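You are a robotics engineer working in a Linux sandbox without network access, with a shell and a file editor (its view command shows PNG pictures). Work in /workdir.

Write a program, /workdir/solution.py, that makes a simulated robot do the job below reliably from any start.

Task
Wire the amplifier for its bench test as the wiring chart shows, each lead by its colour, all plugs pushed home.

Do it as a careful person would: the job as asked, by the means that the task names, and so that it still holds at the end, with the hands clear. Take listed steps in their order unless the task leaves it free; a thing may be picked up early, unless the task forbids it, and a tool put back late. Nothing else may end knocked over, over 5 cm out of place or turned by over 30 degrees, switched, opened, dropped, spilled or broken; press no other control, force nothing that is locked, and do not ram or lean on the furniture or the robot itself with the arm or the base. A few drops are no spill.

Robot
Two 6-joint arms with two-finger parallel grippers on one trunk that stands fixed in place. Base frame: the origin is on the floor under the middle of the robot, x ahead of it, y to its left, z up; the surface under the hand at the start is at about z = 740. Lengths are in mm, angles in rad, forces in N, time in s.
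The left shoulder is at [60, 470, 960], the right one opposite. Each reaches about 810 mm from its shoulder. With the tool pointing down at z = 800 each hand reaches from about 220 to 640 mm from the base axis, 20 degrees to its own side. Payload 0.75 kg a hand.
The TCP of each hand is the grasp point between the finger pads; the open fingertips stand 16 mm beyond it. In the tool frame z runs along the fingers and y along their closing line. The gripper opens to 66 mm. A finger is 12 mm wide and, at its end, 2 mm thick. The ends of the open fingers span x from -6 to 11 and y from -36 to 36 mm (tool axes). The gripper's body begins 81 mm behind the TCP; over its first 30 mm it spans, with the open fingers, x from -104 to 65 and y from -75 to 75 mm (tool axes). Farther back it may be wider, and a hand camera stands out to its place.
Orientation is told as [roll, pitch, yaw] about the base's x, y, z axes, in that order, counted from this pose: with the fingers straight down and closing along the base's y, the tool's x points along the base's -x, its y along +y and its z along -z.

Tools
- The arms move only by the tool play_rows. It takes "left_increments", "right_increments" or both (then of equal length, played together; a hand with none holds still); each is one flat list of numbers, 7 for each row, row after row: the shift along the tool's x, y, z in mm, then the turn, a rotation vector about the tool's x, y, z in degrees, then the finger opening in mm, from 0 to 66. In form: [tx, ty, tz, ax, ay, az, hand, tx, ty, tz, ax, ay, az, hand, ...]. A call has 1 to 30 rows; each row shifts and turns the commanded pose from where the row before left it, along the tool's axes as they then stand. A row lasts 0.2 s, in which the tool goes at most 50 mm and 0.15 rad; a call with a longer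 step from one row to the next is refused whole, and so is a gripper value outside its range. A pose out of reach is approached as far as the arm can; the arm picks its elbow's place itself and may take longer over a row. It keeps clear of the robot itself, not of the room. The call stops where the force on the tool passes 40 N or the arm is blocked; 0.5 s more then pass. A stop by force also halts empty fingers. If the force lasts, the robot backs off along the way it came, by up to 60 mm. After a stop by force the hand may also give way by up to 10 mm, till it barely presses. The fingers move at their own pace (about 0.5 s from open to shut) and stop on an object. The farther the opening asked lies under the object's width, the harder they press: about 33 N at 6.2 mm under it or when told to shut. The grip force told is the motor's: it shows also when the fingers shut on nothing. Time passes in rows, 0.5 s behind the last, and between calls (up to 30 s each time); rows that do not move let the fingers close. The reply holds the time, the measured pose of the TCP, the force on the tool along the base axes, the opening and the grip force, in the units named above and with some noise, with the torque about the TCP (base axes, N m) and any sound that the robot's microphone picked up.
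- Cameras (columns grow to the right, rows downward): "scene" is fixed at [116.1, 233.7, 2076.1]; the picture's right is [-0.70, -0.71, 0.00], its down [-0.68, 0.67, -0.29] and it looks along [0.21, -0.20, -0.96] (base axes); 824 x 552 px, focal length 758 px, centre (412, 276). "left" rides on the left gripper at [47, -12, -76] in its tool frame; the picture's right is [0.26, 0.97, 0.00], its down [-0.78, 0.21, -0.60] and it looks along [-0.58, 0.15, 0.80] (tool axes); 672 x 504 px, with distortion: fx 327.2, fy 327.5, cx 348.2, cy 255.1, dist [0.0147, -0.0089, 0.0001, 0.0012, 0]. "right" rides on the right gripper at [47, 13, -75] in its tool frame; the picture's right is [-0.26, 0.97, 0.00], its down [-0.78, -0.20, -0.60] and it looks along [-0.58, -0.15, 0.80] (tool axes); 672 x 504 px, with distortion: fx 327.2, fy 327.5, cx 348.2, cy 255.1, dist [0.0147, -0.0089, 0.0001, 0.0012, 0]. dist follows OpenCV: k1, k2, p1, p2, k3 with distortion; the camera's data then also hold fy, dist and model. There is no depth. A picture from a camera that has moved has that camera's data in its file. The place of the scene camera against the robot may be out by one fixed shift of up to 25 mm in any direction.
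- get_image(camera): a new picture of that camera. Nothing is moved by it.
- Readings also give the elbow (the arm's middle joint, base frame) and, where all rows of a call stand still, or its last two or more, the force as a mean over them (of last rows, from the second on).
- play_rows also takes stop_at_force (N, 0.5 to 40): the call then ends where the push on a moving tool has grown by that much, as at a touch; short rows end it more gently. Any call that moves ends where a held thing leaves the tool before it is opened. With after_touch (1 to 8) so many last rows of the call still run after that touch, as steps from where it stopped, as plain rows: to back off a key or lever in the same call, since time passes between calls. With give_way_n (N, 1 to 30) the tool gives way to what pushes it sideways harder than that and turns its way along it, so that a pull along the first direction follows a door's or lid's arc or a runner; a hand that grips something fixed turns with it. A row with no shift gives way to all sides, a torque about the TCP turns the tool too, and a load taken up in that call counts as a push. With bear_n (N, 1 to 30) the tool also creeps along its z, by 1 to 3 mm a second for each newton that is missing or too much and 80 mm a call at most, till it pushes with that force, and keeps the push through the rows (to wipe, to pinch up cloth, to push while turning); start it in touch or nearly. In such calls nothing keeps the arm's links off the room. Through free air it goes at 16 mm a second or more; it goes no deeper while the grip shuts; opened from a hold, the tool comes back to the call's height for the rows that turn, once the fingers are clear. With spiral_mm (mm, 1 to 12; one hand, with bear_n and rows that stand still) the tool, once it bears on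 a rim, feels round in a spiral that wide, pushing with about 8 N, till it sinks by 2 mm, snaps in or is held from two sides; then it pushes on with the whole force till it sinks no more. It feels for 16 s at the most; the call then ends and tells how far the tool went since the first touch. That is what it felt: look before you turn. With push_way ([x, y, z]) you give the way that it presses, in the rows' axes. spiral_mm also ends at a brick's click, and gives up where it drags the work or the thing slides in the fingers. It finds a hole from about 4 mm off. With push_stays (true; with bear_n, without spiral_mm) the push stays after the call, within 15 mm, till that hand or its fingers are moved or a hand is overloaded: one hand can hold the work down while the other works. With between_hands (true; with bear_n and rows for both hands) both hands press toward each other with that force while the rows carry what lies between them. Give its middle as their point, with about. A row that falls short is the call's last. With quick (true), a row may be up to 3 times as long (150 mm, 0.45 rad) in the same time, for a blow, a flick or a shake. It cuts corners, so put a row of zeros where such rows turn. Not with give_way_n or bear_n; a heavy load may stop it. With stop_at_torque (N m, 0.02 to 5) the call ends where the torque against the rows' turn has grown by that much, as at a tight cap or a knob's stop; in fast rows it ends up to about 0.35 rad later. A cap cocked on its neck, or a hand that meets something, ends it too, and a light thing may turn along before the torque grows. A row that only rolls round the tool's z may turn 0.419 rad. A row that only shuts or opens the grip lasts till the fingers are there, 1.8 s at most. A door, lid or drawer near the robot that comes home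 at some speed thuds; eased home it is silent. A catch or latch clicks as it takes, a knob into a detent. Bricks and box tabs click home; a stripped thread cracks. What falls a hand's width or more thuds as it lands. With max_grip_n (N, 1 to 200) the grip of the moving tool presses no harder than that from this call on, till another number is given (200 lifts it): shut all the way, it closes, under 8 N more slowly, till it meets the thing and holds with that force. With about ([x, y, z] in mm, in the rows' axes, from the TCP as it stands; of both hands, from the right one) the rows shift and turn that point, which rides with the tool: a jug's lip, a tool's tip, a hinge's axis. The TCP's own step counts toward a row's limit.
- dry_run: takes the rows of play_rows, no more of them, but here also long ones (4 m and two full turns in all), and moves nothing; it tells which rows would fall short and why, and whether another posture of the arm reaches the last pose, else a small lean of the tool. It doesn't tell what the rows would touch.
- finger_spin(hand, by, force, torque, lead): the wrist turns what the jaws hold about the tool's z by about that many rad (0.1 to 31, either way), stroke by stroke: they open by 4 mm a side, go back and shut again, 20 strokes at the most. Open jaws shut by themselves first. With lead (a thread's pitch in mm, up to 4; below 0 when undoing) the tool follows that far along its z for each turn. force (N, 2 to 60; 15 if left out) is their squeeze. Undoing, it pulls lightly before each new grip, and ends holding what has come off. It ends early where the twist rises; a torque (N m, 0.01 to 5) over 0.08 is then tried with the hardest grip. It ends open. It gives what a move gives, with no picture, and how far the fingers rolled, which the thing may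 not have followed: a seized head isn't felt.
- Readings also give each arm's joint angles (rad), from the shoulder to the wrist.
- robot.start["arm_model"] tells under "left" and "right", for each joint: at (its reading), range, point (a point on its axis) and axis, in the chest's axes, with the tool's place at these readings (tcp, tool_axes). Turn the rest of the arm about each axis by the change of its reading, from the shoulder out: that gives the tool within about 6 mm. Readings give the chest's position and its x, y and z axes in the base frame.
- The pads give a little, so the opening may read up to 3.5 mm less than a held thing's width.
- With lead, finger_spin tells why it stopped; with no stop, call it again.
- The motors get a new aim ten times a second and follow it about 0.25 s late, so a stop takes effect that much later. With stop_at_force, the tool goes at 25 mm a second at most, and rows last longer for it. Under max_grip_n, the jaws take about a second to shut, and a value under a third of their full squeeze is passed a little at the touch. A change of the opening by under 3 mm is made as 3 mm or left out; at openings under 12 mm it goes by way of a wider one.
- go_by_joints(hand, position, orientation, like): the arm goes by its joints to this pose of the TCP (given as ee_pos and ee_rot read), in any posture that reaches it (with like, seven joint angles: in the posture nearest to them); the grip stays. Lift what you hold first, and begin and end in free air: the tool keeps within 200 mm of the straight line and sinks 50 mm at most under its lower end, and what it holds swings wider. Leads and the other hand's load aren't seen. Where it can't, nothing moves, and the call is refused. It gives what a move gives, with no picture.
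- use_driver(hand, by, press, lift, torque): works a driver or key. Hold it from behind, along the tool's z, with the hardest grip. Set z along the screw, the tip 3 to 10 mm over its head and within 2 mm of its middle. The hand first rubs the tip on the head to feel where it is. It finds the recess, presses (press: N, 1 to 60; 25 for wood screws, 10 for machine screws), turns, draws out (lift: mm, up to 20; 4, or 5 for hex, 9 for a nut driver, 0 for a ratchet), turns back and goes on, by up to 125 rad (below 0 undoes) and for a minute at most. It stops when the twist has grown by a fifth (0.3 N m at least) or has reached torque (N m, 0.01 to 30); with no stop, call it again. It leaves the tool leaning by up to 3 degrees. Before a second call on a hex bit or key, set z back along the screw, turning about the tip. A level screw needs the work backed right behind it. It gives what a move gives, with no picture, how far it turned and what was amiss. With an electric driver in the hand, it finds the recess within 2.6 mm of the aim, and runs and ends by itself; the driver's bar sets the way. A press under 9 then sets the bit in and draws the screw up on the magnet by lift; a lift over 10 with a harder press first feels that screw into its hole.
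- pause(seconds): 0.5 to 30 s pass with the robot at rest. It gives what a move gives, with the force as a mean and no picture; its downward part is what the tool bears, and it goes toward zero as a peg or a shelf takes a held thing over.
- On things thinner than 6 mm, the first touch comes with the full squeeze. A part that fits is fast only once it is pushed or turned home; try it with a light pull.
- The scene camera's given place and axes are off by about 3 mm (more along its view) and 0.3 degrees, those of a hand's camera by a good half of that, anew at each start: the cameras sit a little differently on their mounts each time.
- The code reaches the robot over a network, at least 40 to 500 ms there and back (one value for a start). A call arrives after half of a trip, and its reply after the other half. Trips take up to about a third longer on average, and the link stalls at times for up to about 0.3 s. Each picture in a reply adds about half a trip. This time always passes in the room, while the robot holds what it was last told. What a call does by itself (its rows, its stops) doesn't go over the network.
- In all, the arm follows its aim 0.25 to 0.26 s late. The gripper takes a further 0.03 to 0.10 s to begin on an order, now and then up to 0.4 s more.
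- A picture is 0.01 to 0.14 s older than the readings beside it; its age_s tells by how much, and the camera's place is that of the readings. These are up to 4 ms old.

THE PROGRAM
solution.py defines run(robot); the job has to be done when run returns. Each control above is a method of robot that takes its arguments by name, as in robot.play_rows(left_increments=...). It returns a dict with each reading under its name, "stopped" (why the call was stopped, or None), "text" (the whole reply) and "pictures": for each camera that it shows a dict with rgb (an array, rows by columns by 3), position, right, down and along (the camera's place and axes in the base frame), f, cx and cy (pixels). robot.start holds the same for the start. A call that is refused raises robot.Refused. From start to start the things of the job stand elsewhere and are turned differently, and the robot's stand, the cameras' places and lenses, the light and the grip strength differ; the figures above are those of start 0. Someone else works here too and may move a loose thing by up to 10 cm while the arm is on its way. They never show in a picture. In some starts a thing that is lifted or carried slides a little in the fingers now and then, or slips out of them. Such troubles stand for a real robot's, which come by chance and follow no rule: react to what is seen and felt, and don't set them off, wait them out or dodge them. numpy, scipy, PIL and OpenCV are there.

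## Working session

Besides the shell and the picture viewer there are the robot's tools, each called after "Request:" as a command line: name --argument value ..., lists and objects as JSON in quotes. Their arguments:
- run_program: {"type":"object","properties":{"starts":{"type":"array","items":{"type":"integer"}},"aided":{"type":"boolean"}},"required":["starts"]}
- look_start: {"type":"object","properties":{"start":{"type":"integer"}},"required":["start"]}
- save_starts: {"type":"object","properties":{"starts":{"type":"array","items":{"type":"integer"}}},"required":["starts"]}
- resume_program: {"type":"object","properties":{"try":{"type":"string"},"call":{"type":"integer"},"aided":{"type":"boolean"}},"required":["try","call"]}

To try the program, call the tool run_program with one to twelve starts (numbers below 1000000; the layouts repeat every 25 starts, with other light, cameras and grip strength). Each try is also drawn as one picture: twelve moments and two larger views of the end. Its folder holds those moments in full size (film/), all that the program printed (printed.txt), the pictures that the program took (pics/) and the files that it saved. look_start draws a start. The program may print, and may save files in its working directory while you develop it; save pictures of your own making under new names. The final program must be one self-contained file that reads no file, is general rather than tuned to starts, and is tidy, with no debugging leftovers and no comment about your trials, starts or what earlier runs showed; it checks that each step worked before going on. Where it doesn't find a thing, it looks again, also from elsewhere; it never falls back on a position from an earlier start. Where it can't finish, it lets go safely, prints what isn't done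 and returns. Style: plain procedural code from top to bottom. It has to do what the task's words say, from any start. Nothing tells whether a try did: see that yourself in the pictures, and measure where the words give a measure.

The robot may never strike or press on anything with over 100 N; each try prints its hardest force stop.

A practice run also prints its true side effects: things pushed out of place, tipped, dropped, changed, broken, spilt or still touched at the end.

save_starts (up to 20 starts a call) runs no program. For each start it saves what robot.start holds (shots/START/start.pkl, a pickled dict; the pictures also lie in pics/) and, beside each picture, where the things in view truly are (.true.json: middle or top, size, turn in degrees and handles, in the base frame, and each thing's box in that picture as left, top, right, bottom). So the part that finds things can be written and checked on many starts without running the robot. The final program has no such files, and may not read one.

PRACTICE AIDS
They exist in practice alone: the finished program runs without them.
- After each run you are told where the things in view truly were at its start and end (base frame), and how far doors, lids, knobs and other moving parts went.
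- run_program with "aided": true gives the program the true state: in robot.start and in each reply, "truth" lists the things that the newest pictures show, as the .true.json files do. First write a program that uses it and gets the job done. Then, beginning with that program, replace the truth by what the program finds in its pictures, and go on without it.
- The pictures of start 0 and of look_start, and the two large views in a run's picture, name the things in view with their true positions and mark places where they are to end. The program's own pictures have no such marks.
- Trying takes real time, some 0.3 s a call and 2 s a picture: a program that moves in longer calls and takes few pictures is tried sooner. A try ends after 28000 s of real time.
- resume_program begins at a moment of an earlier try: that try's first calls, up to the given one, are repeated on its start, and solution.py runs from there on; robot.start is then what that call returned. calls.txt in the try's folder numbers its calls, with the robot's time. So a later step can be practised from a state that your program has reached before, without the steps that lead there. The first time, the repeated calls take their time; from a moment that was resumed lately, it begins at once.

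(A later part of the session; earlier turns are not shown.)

Request:
run_program --starts '[64,65,66,67,68,69,70,71,72,73,74,75]'

```text
start 64: the program ran to its end; ended at 681 s after 496 calls; force stops 0; side effects: none; picture: runs/025_start64/film.png
truly, at the start (base frame, mm): red lead middle [514.0, 153.0, 744.0]; red plug middle [494.0, 15.0, 746.0], turned 143.0 degrees; red plug middle [460.0, 31.0, 746.0], turned 145.0 degrees; blue lead middle [476.0, 76.0, 743.0]; blue plug middle [437.0, -56.0, 746.0], turned 146.0 degrees; blue plug middle [402.0, -41.0, 746.0], turned -15.0 degrees; yellow lead middle [284.0, 150.0, 743.0]; yellow plug middle [319.0, 16.0, 746.0], turned 17.0 degrees; yellow plug middle [281.0, 12.0, 746.0], turned 17.0 degrees; green lead middle [397.0, -352.0, 743.0]; green plug middle [424.0, -208.0, 747.0], turned 3.0 degrees; green plug middle [386.0, -206.0, 747.0], turned 171.0 degrees; black lead middle [291.0, -346.0, 743.0]; black plug middle [313.0, -211.0, 746.0], turned 9.0 degrees; black plug middle [275.0, -211.0, 746.0], turned 168.0 degrees
truly, at the end (base frame, mm): red lead middle [503.0, 151.0, 757.0]; red plug middle [541.0, 210.0, 778.0], turned 112.0 degrees; red plug middle [541.0, 20.0, 778.0], turned 89.0 degrees; blue lead middle [495.0, 73.0, 758.0]; blue plug middle [541.0, -85.0, 778.0], turned -88.0 degrees; blue plug middle [541.0, 160.0, 778.0], turned -90.0 degrees; yellow lead middle [422.0, -13.0, 758.0]; yellow plug middle [541.0, 110.0, 778.0], turned 90.0 degrees; yellow plug middle [541.0, -137.0, 778.0], turned -86.0 degrees; green lead middle [411.0, -266.0, 756.0]; green plug middle [549.0, -340.0, 778.0], turned -90.0 degrees; green plug middle [549.0,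 -188.0, 778.0], turned 116.0 degrees; black lead middle [415.0, -344.0, 757.0]; black plug middle [538.0, -445.0, 777.0], turned -80.0 degrees; black plug middle [539.0, -240.0, 778.0], turned -86.0 degrees; finger link middle [368.0, -685.0, 778.0], turned 90.0 degrees
All ten plugs are home.

start 65: the program ran to its end; ended at 801 s after 542 calls; force stops 0; side effects: none; picture: runs/025_start65/film.png
truly, at the start (base frame, mm): red lead middle [480.0, 2.0, 743.0]; red plug middle [539.0, -121.0, 746.0], turned 31.0 degrees; red plug middle [504.0, -135.0, 746.0], turned -168.0 degrees; blue lead middle [420.0, 185.0, 743.0]; blue plug middle [428.0, 47.0, 746.0], turned 166.0 degrees; blue plug middle [390.0, 50.0, 746.0], turned 5.0 degrees; yellow lead middle [304.0, 85.0, 743.0]; yellow plug middle [306.0, -53.0, 746.0], turned 3.0 degrees; yellow plug middle [268.0, -48.0, 746.0], turned 3.0 degrees; green lead middle [478.0, -451.0, 743.0]; green plug middle [524.0, -313.0, 747.0], turned -4.0 degrees; green plug middle [487.0, -305.0, 747.0], turned 163.0 degrees; black lead middle [335.0, -238.0, 743.0]; black plug middle [425.0, -135.0, 746.0], turned -23.0 degrees; black plug middle [393.0, -115.0, 746.0], turned 137.0 degrees; wiring chart middle [750.0, -103.0, 891.0], turned -93.0 degrees
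truly, at the end (base frame, mm): red lead middle [500.0, 129.0, 754.0]; red plug middle [541.0, 20.0, 778.0], turned 89.0 degrees; red plug middle [541.0, 210.0, 778.0], turned -98.0 degrees; blue lead middle [439.0, 38.0, 759.0]; blue plug middle [541.0, -84.0, 778.0], turned -90.0 degrees; blue plug middle [541.0, 160.0, 778.0], turned -104.0 degrees; yellow lead middle [440.0, -13.0, 759.0]; yellow plug middle [541.0, -136.0, 778.0], turned -67.0 degrees; yellow plug middle [541.0, 110.0, 778.0], turned 89.0 degrees; green lead middle [411.0, -265.0, 755.0]; green plug middle [549.0, -340.0, 778.0], turned -88.0 degrees; green plug middle [549.0, -188.0, 778.0], turned 33.0 degrees; black lead middle [416.0, -344.0, 757.0]; black plug middle [539.0, -445.0, 778.0], turned -89.0 degrees; black plug middle [539.0, -240.0, 778.0], turned 90.0 degrees; finger link middle [368.0, -685.0, 778.0], turned 90.0 degrees
All ten plugs are home.

start 66: the program ran to its end; ended at 1061 s after 588 calls; force stops 0; side effects: none; picture: runs/025_start66/film.png
truly, at the start (base frame, mm): red lead middle [502.0, 85.0, 743.0]; red plug middle [486.0, -51.0, 746.0], turned -4.0 degrees; red plug middle [448.0, -41.0, 746.0], turned 3.0 degrees; blue lead middle [494.0, -35.0, 743.0]; blue plug middle [491.0, -165.0, 746.0], turned 152.0 degrees; blue plug middle [450.0, -173.0, 746.0], turned 165.0 degrees; yellow lead middle [377.0, 47.0, 743.0]; yellow plug middle [315.0, -76.0, 746.0], turned -25.0 degrees; yellow plug middle [283.0, -54.0, 746.0], turned -25.0 degrees; green lead middle [484.0, -406.0, 743.0]; green plug middle [494.0, -260.0, 747.0], turned 10.0 degrees; green plug middle [457.0, -262.0, 747.0], turned 177.0 degrees; black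 lead middle [302.0, -406.0, 743.0]; black plug middle [389.0, -300.0, 746.0], turned -21.0 degrees; black plug middle [356.0, -281.0, 746.0], turned 138.0 degrees; wiring chart middle [752.0, -94.0, 891.0], turned -90.0 degrees
truly, at the end (base frame, mm): red lead middle [502.0, 117.0, 757.0]; red plug middle [541.0, 210.0, 778.0], turned 94.0 degrees; red plug middle [541.0, 20.0, 778.0], turned -91.0 degrees; blue lead middle [498.0, 63.0, 760.0]; blue plug middle [541.0, -85.0, 778.0], turned -88.0 degrees; blue plug middle [541.0, 160.0, 778.0], turned 57.0 degrees; yellow lead middle [446.0, -13.0, 760.0]; yellow plug middle [541.0, -136.0, 778.0], turned 24.0 degrees; yellow plug middle [541.0, 110.0, 778.0], turned -95.0 degrees; green lead middle [447.0, -290.0, 771.0]; green plug middle [548.0, -340.0, 778.0], turned -90.0 degrees; green plug middle [549.0, -188.0, 778.0], turned -83.0 degrees; black lead middle [446.0, -336.0, 762.0]; black plug middle [538.0, -445.0, 778.0], turned 34.0 degrees; black plug middle [539.0, -240.0, 778.0], turned -91.0 degrees; finger link middle [368.0, -685.0, 778.0], turned 90.0 degrees
the black plug isn't where it was
the black plug isn't where it was
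All ten plugs are home.

start 67: the program ran to its end; ended at 635 s after 491 calls; force stops 0; side effects: none; picture: runs/025_start67/film.png
truly, at the start (base frame, mm): red lead middle [511.0, 18.0, 743.0]; red plug middle [538.0, -119.0, 746.0], turned 4.0 degrees; red plug middle [500.0, -115.0, 746.0], turned 165.0 degrees; blue lead middle [419.0, 21.0, 743.0]; blue plug middle [435.0, -116.0, 746.0], turned 169.0 degrees; blue plug middle [397.0, -115.0, 746.0], turned 8.0 degrees; yellow lead middle [314.0, 63.0, 743.0]; yellow plug middle [347.0, -71.0, 746.0], turned 16.0 degrees; yellow plug middle [309.0, -75.0, 746.0], turned 16.0 degrees; green lead middle [382.0, -326.0, 745.0]; green plug middle [479.0, -220.0, 747.0], turned -29.0 degrees; green plug middle [448.0, -198.0, 747.0], turned 138.0 degrees; black lead middle [459.0, -424.0, 743.0]; black plug middle [391.0, -306.0, 746.0], turned 49.0 degrees; black plug middle [362.0, -329.0, 746.0], turned -153.0 degrees; wiring chart middle [754.0, -207.0, 891.0], turned -86.0 degrees
truly, at the end (base frame, mm): red lead middle [502.0, 133.0, 754.0]; red plug middle [541.0, 20.0, 778.0], turned 90.0 degrees; red plug middle [541.0, 210.0, 778.0], turned -116.0 degrees; blue lead middle [466.0, 68.0, 762.0]; blue plug middle [541.0, -84.0, 778.0], turned -89.0 degrees; blue plug middle [541.0, 160.0, 778.0], turned -92.0 degrees; yellow lead middle [439.0, -12.0, 759.0]; yellow plug middle [541.0, -136.0, 778.0], turned -93.0 degrees; yellow plug middle [541.0, 110.0, 778.0], turned -104.0 degrees; green lead middle [449.0, -329.0, 760.0]; green plug middle [549.0, -340.0, 778.0], turned -89.0 degrees; green plug middle [549.0, -188.0, 778.0], turned 39.0 degrees; black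 lead middle [416.0, -345.0, 755.0]; black plug middle [539.0, -445.0, 778.0], turned -89.0 degrees; black plug middle [539.0, -240.0, 778.0], turned -90.0 degrees; finger link middle [369.0, -685.0, 778.0], turned 90.0 degrees
All ten plugs are home.

start 68: the program ran to its end; ended at 625 s after 441 calls; force stops 0; side effects: none; picture: runs/025_start68/film.png
truly, at the start (base frame, mm): red lead middle [381.0, 35.0, 743.0]; red plug middle [470.0, -69.0, 746.0], turned -156.0 degrees; red plug middle [439.0, -91.0, 746.0], turned -156.0 degrees; blue lead middle [368.0, 130.0, 743.0]; blue plug middle [401.0, -3.0, 747.0], turned -140.0 degrees; blue plug middle [363.0, -10.0, 746.0], turned 18.0 degrees; yellow lead middle [268.0, 209.0, 743.0]; yellow plug middle [313.0, 79.0, 746.0], turned 25.0 degrees; yellow plug middle [275.0, 71.0, 746.0], turned 26.0 degrees; green lead middle [407.0, -316.0, 745.0]; green plug middle [506.0, -208.0, 747.0], turned -29.0 degrees; green plug middle [474.0, -187.0, 747.0], turned -27.0 degrees; black lead middle [376.0, -327.0, 743.0]; black plug middle [335.0, -198.0, 746.0], turned 34.0 degrees; black plug middle [301.0, -214.0, 746.0], turned -165.0 degrees; wiring chart middle [753.0, -153.0, 891.0], turned -94.0 degrees
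truly, at the end (base frame, mm): red lead middle [444.0, 146.0, 757.0]; red plug middle [541.0, 70.0, 778.0], turned 90.0 degrees; red plug middle [541.0, 260.0, 778.0], turned -90.0 degrees; blue lead middle [440.0, 92.0, 759.0]; blue plug middle [541.0, -34.0, 778.0], turned 89.0 degrees; blue plug middle [541.0, 210.0, 778.0], turned -163.0 degrees; yellow lead middle [421.0, 38.0, 759.0]; yellow plug middle [541.0, 160.0, 778.0], turned 89.0 degrees; yellow plug middle [541.0, -87.0, 778.0], turned -88.0 degrees; green lead middle [437.0, -255.0, 760.0]; green plug middle [549.0, -138.0, 778.0], turned 89.0 degrees; green plug middle [549.0, -290.0, 778.0], turned -89.0 degrees; black lead middle [438.0, -298.0, 759.0]; black plug middle [539.0, -190.0, 778.0], turned -35.0 degrees; black plug middle [539.0, -395.0, 778.0], turned -88.0 degrees; finger link middle [368.0, -635.0, 778.0], turned 90.0 degrees
All ten plugs are home.

start 69: the program ran to its end; ended at 668 s after 494 calls; force stops 0; side effects: none; picture: runs/025_start69/film.png
truly, at the start (base frame, mm): red lead middle [451.0, 183.0, 743.0]; red plug middle [523.0, 65.0, 746.0], turned 34.0 degrees; red plug middle [488.0, 50.0, 746.0], turned 30.0 degrees; blue lead middle [355.0, 24.0, 746.0]; blue plug middle [397.0, -106.0, 746.0], turned 178.0 degrees; blue plug middle [359.0, -111.0, 746.0], turned 18.0 degrees; yellow lead middle [374.0, 157.0, 743.0]; yellow plug middle [330.0, 27.0, 746.0], turned -19.0 degrees; yellow plug middle [295.0, 42.0, 746.0], turned -18.0 degrees; green lead middle [525.0, -311.0, 744.0]; green plug middle [509.0, -166.0, 747.0], turned 39.0 degrees; green plug middle [477.0, -187.0, 747.0], turned -153.0 degrees; black lead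 middle [406.0, -412.0, 743.0]; black plug middle [357.0, -285.0, 746.0], turned 39.0 degrees; black plug middle [324.0, -304.0, 746.0], turned -161.0 degrees
truly, at the end (base frame, mm): red lead middle [441.0, 106.0, 758.0]; red plug middle [541.0, 20.0, 778.0], turned 90.0 degrees; red plug middle [541.0, 210.0, 778.0], turned -119.0 degrees; blue lead middle [447.0, 37.0, 759.0]; blue plug middle [541.0, -84.0, 778.0], turned -90.0 degrees; blue plug middle [541.0, 160.0, 778.0], turned -94.0 degrees; yellow lead middle [436.0, 2.0, 758.0]; yellow plug middle [541.0, -136.0, 778.0], turned -80.0 degrees; yellow plug middle [541.0, 110.0, 778.0], turned -92.0 degrees; green lead middle [429.0, -282.0, 756.0]; green plug middle [549.0, -188.0, 778.0], turned 61.0 degrees; green plug middle [549.0, -340.0, 778.0], turned -90.0 degrees; black lead middle [415.0, -344.0, 756.0]; black plug middle [538.0, -445.0, 777.0], turned -78.0 degrees; black plug middle [538.0, -240.0, 777.0], turned 1.0 degrees; finger link middle [368.0, -685.0, 778.0], turned 90.0 degrees
All ten plugs are home.

start 70: the program ran to its end; ended at 661 s after 500 calls; force stops 0; side effects: none; picture: runs/025_start70/film.png
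truly, at the start (base frame, mm): red lead middle [427.0, 167.0, 743.0]; red plug middle [452.0, 31.0, 746.0], turned 11.0 degrees; red plug middle [415.0, 31.0, 746.0], turned 167.0 degrees; blue lead middle [388.0, 144.0, 744.0]; blue plug middle [372.0, 7.0, 746.0], turned -1.0 degrees; blue plug middle [336.0, 17.0, 746.0], turned -7.0 degrees; yellow lead middle [313.0, 132.0, 743.0]; yellow plug middle [291.0, -5.0, 746.0], turned -7.0 degrees; yellow plug middle [255.0, 7.0, 746.0], turned -7.0 degrees; green lead middle [327.0, -219.0, 743.0]; green plug middle [416.0, -103.0, 747.0], turned -21.0 degrees; green plug middle [383.0, -84.0, 747.0], turned 145.0 degrees; black lead middle [340.0, -281.0, 744.0]; black plug middle [329.0, -145.0, 747.0], turned -27.0 degrees; black plug middle [293.0, -153.0, 746.0], turned -178.0 degrees; wiring chart middle [701.0, -90.0, 891.0], turned -87.0 degrees
truly, at the end (base frame, mm): red lead middle [445.0, 202.0, 757.0]; red plug middle [491.0, 71.0, 778.0], turned 82.0 degrees; red plug middle [491.0, 260.0, 778.0], turned -93.0 degrees; blue lead middle [394.0, 88.0, 757.0]; blue plug middle [491.0, -33.0, 778.0], turned 89.0 degrees; blue plug middle [491.0, 210.0, 778.0], turned -94.0 degrees; yellow lead middle [371.0, 38.0, 757.0]; yellow plug middle [491.0, 160.0, 778.0], turned 107.0 degrees; yellow plug middle [491.0, -86.0, 778.0], turned -119.0 degrees; green lead middle [360.0, -216.0, 756.0]; green plug middle [499.0, -290.0, 778.0], turned -87.0 degrees; green plug middle [499.0, -138.0, 778.0], turned -70.0 degrees; black lead middle [394.0, -301.0, 758.0]; black plug middle [489.0, -190.0, 777.0], turned -9.0 degrees; black plug middle [489.0, -395.0, 778.0], turned -89.0 degrees; finger link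 middle [319.0, -635.0, 778.0], turned 90.0 degrees
All ten plugs are home.

start 71: the program ran to its end; ended at 679 s after 460 calls; force stops 0; side effects: none; picture: runs/025_start71/film.png
truly, at the start (base frame, mm): red lead middle [520.0, 179.0, 744.0]; red plug middle [525.0, 41.0, 746.0], turned -3.0 degrees; red plug middle [488.0, 50.0, 746.0], turned 156.0 degrees; blue lead middle [428.0, 218.0, 743.0]; blue plug middle [392.0, 84.0, 746.0], turned 147.0 degrees; blue plug middle [357.0, 99.0, 746.0], turned -14.0 degrees; yellow lead middle [310.0, 62.0, 743.0]; yellow plug middle [342.0, -75.0, 746.0], turned 8.0 degrees; yellow plug middle [304.0, -74.0, 746.0], turned 8.0 degrees; green lead middle [343.0, -220.0, 743.0]; green plug middle [437.0, -108.0, 747.0], turned -26.0 degrees; green plug middle [405.0, -88.0, 747.0], turned 141.0 degrees; black lead middle [471.0, -356.0, 743.0]; black plug middle [484.0, -220.0, 746.0], turned 12.0 degrees; black plug middle [446.0, -222.0, 746.0], turned 172.0 degrees
truly, at the end (base frame, mm): red lead middle [437.0, 170.0, 758.0]; red plug middle [541.0, 70.0, 778.0], turned 89.0 degrees; red plug middle [541.0, 260.0, 778.0], turned -90.0 degrees; blue lead middle [438.0, 88.0, 758.0]; blue plug middle [541.0, -33.0, 778.0], turned 89.0 degrees; blue plug middle [541.0, 210.0, 778.0], turned 177.0 degrees; yellow lead middle [440.0, 39.0, 759.0]; yellow plug middle [541.0, -86.0, 778.0], turned -93.0 degrees; yellow plug middle [541.0, 160.0, 778.0], turned -118.0 degrees; green lead middle [410.0, -216.0, 756.0]; green plug middle [549.0, -290.0, 778.0], turned -87.0 degrees; green plug middle [549.0, -138.0, 778.0], turned 112.0 degrees; black lead middle [432.0, -293.0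, 757.0]; black plug middle [539.0, -190.0, 778.0], turned 66.0 degrees; black plug middle [539.0, -395.0, 778.0], turned -83.0 degrees; finger link middle [369.0, -635.0, 778.0], turned 90.0 degrees
All ten plugs are home.

start 72: the program ran to its end; ended at 579 s after 467 calls; force stops 0; side effects: none; picture: runs/025_start72/film.png
truly, at the start (base frame, mm): red lead middle [442.0, 79.0, 743.0]; red plug middle [473.0, -56.0, 746.0], turned 18.0 degrees; red plug middle [435.0, -59.0, 747.0], turned -51.0 degrees; blue lead middle [438.0, -88.0, 743.0]; blue plug middle [475.0, -221.0, 746.0], turned 171.0 degrees; blue plug middle [437.0, -226.0, 746.0], turned 17.0 degrees; yellow lead middle [252.0, -17.0, 743.0]; yellow plug middle [294.0, -149.0, 746.0], turned 19.0 degrees; yellow plug middle [256.0, -156.0, 746.0], turned 20.0 degrees; green lead middle [496.0, -463.0, 743.0]; green plug middle [471.0, -319.0, 747.0], turned 24.0 degrees; green plug middle [435.0, -330.0, 747.0], turned -169.0 degrees; black lead middle [407.0, -374.0, 743.0]; black plug middle [374.0, -242.0, 746.0], turned 32.0 degrees; black plug middle [339.0, -256.0, 746.0], turned -168.0 degrees; wiring chart middle [761.0, -226.0, 891.0], turned -89.0 degrees
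truly, at the end (base frame, mm): red lead middle [418.0, 75.0, 754.0]; red plug middle [541.0, 160.0, 778.0], turned 96.0 degrees; red plug middle [541.0, -30.0, 778.0], turned -91.0 degrees; blue lead middle [464.0, -8.0, 760.0]; blue plug middle [541.0, -134.0, 778.0], turned 93.0 degrees; blue plug middle [541.0, 110.0, 778.0], turned 90.0 degrees; yellow lead middle [421.0, -62.0, 758.0]; yellow plug middle [541.0, 60.0, 778.0], turned 92.0 degrees; yellow plug middle [541.0, -186.0, 778.0], turned -113.0 degrees; green lead middle [423.0, -342.0, 757.0]; green plug middle [549.0, -390.0, 778.0], turned 87.0 degrees; green plug middle [549.0, -238.0, 778.0], turned 82.0 degrees; black lead middle [446.0, -397.0, 757.0]; black plug middle [539.0, -495.0, 777.0], turned 81.0 degrees; black plug middle [539.0, -290.0, 778.0], turned -92.0 degrees; finger link middle [369.0, -735.0, 778.0], turned 90.0 degrees
All ten plugs are home.

start 73: the program ran to its end; ended at 580 s after 445 calls; force stops 0; side effects: none; picture: runs/025_start73/film.png
truly, at the start (base frame, mm): red lead middle [474.0, 102.0, 743.0]; red plug middle [480.0, -36.0, 746.0], turned 5.0 degrees; red plug middle [442.0, -32.0, 746.0], turned 165.0 degrees; blue lead middle [337.0, 114.0, 743.0]; blue plug middle [379.0, -17.0, 746.0], turned -180.0 degrees; blue plug middle [342.0, -24.0, 746.0], turned 20.0 degrees; yellow lead middle [440.0, 21.0, 743.0]; yellow plug middle [421.0, -115.0, 746.0], turned -8.0 degrees; yellow plug middle [385.0, -103.0, 746.0], turned -8.0 degrees; green lead middle [417.0, -379.0, 744.0]; green plug middle [497.0, -254.0, 747.0], turned 150.0 degrees; green plug middle [460.0, -244.0, 747.0], turned 155.0 degrees; black lead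 middle [346.0, -313.0, 744.0]; black plug middle [326.0, -180.0, 746.0], turned 22.0 degrees; black plug middle [289.0, -188.0, 746.0], turned 25.0 degrees; wiring chart middle [758.0, -71.0, 891.0], turned -95.0 degrees
truly, at the end (base frame, mm): red lead middle [428.0, 24.0, 759.0]; red plug middle [541.0, 160.0, 778.0], turned 103.0 degrees; red plug middle [541.0, -30.0, 778.0], turned 90.0 degrees; blue lead middle [436.0, -7.0, 761.0]; blue plug middle [541.0, -134.0, 778.0], turned 138.0 degrees; blue plug middle [541.0, 110.0, 778.0], turned 94.0 degrees; yellow lead middle [446.0, -61.0, 758.0]; yellow plug middle [541.0, -186.0, 778.0], turned 176.0 degrees; yellow plug middle [541.0, 60.0, 778.0], turned 101.0 degrees; green lead middle [424.0, -318.0, 755.0]; green plug middle [549.0, -238.0, 778.0], turned -90.0 degrees; green plug middle [549.0, -390.0, 778.0], turned -88.0 degrees; black lead middle [417.0, -399.0, 754.0]; black plug middle [539.0, -495.0, 778.0], turned 82.0 degrees; black plug middle [539.0, -290.0, 778.0], turned -90.0 degrees; finger link middle [369.0, -735.0, 778.0], turned 90.0 degrees
All ten plugs are home.

start 74: the program ran to its end; ended at 764 s after 515 calls; force stops 0; side effects: none; picture: runs/025_start74/film.png
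truly, at the start (base frame, mm): red lead middle [451.0, 165.0, 744.0]; red plug middle [506.0, 36.0, 746.0], turned -175.0 degrees; red plug middle [462.0, 29.0, 746.0], turned -167.0 degrees; blue lead middle [471.0, 156.0, 743.0]; blue plug middle [415.0, 30.0, 747.0], turned -126.0 degrees; blue plug middle [384.0, 51.0, 746.0], turned -16.0 degrees; yellow lead middle [254.0, 54.0, 743.0]; yellow plug middle [310.0, -72.0, 746.0], turned 26.0 degrees; yellow plug middle [273.0, -83.0, 746.0], turned -174.0 degrees; green lead middle [475.0, -247.0, 743.0]; green plug middle [479.0, -101.0, 747.0], turned 12.0 degrees; green plug middle [441.0, -105.0, 747.0], turned 180.0 degrees; black lead middle [335.0, -278.0, 743.0]; black plug middle [395.0, -156.0, 746.0], turned -8.0 degrees; black plug middle [359.0, -144.0, 746.0], turned 151.0 degrees
truly, at the end (base frame, mm): red lead middle [442.0, 153.0, 754.0]; red plug middle [541.0, 70.0, 778.0], turned 93.0 degrees; red plug middle [541.0, 260.0, 778.0], turned -91.0 degrees; blue lead middle [442.0, 94.0, 756.0]; blue plug middle [541.0, -33.0, 778.0], turned 89.0 degrees; blue plug middle [541.0, 210.0, 778.0], turned -178.0 degrees; yellow lead middle [421.0, 37.0, 758.0]; yellow plug middle [541.0, 160.0, 778.0], turned -150.0 degrees; yellow plug middle [541.0, -86.0, 778.0], turned -87.0 degrees; green lead middle [460.0, -258.0, 767.0]; green plug middle [549.0, -138.0, 778.0], turned -90.0 degrees; green plug middle [549.0, -290.0, 778.0], turned -87.0 degrees; black lead middle [420.0, -305.0, 758.0]; black plug middle [539.0, -395.0, 778.0], turned -90.0 degrees; black plug middle [539.0, -191.0, 778.0], turned 100.0 degrees; finger link middle [369.0, -635.0, 778.0], turned 90.0 degrees
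All ten plugs are home.

start 75: the program ran to its end; ended at 628 s after 490 calls; force stops 0; side effects: none; picture: runs/025_start75/film.png
truly, at the start (base frame, mm): red lead middle [524.0, 132.0, 744.0]; red plug middle [504.0, -6.0, 746.0], turned 135.0 degrees; red plug middle [473.0, 17.0, 746.0], turned 134.0 degrees; blue lead middle [435.0, 74.0, 743.0]; blue plug middle [399.0, -59.0, 746.0], turned 147.0 degrees; blue plug middle [364.0, -44.0, 746.0], turned -13.0 degrees; yellow lead middle [278.0, 161.0, 743.0]; yellow plug middle [308.0, 26.0, 746.0], turned 15.0 degrees; yellow plug middle [271.0, 23.0, 746.0], turned 15.0 degrees; green lead middle [479.0, -351.0, 743.0]; green plug middle [525.0, -213.0, 747.0], turned -4.0 degrees; green plug middle [488.0, -206.0, 747.0], turned 163.0 degrees; black lead middle [313.0, -322.0, 743.0]; black plug middle [388.0, -208.0, 746.0], turned -15.0 degrees; black plug middle [353.0, -192.0, 746.0], turned 144.0 degrees
truly, at the end (base frame, mm): red lead middle [498.0, 207.0, 755.0]; red plug middle [541.0, 70.0, 778.0], turned 88.0 degrees; red plug middle [541.0, 260.0, 778.0], turned -91.0 degrees; blue lead middle [497.0, 126.0, 755.0]; blue plug middle [541.0, -33.0, 778.0], turned 89.0 degrees; blue plug middle [541.0, 210.0, 778.0], turned -93.0 degrees; yellow lead middle [421.0, 37.0, 757.0]; yellow plug middle [541.0, 160.0, 778.0], turned -114.0 degrees; yellow plug middle [540.0, -86.0, 778.0], turned -88.0 degrees; green lead middle [411.0, -221.0, 755.0]; green plug middle [549.0, -290.0, 778.0], turned -89.0 degrees; green plug middle [549.0, -138.0, 778.0], turned 88.0 degrees; black lead middle [430.0, -294.0, 757.0]; black plug middle [539.0, -190.0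, 778.0], turned 97.0 degrees; black plug middle [539.0, -395.0, 778.0], turned -85.0 degrees; finger link middle [369.0, -635.0, 778.0], turned 90.0 degrees
All ten plugs are home.
```

View /workdir/runs/025_start66/film.png

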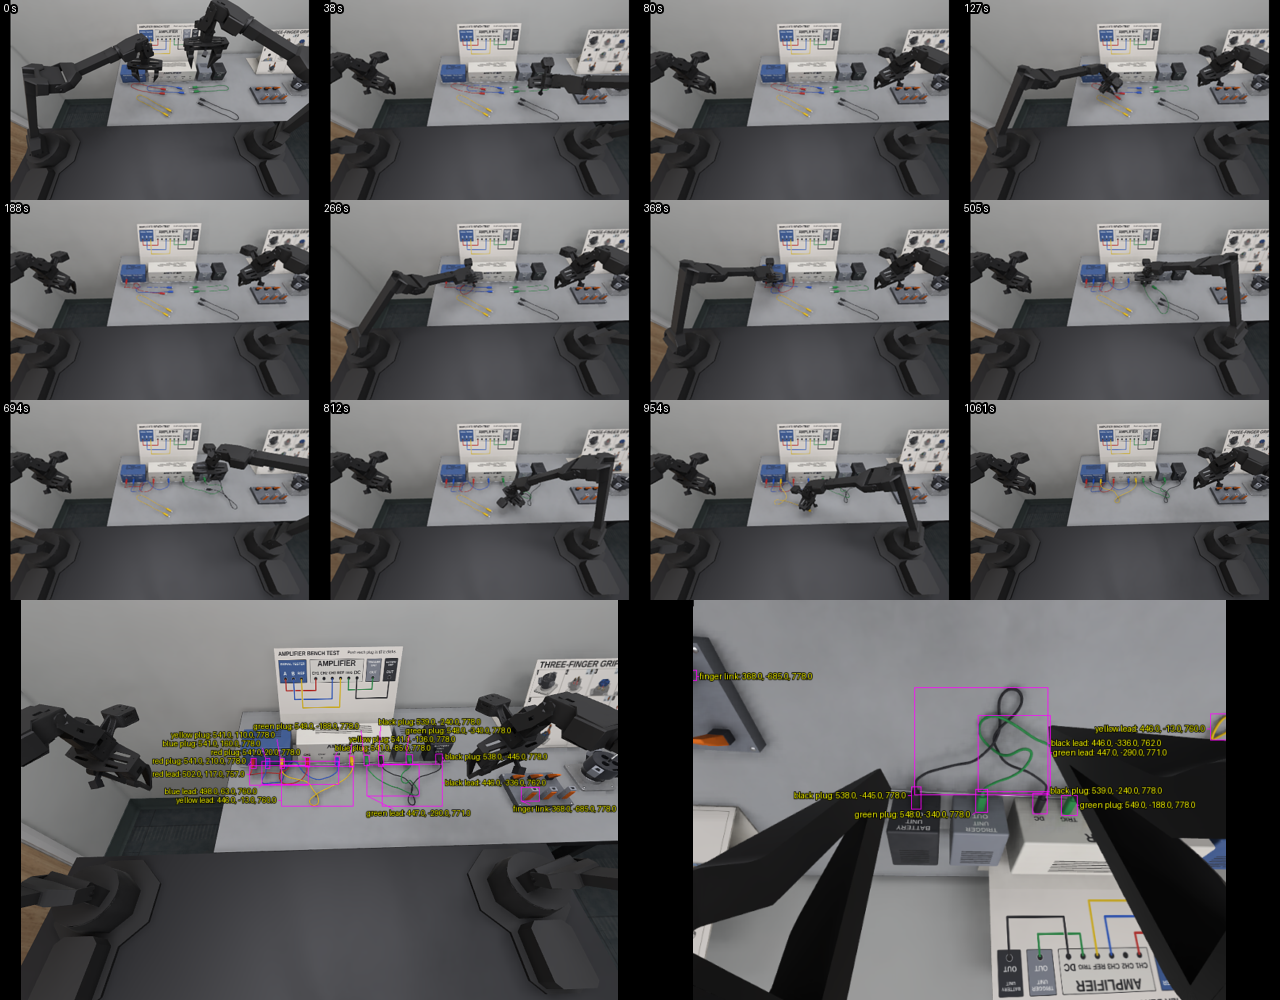

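```bash
cd /workdir && ls runs/025_start66 runs/025_start66/film && ls runs/025_start66/pics | tail -5; grep -l "finger link" -r runs/025_start66 shots 2>/dev/null | head; tail -5 runs/025_start66/calls.txt | cut -c1-200
```

```text
runs/025_start66:
calls.txt
film
film.png
pics
printed.txt
solution.py

runs/025_start66/film:
00_0s.png
01_38s.png
02_80s.png
03_127s.png
04_188s.png
05_266s.png
06_368s.png
07_505s.png
08_694s.png
09_812s.png
10_954s.png
11_1061s.png
637_left.png
640_right.json
640_right.png
642_right.json
642_right.png
584 1052.5 s play_rows
585 1052.9 s get_image
586 1056.5 s play_rows
587 1056.9 s get_image
588 1060.3 s play_rows
```

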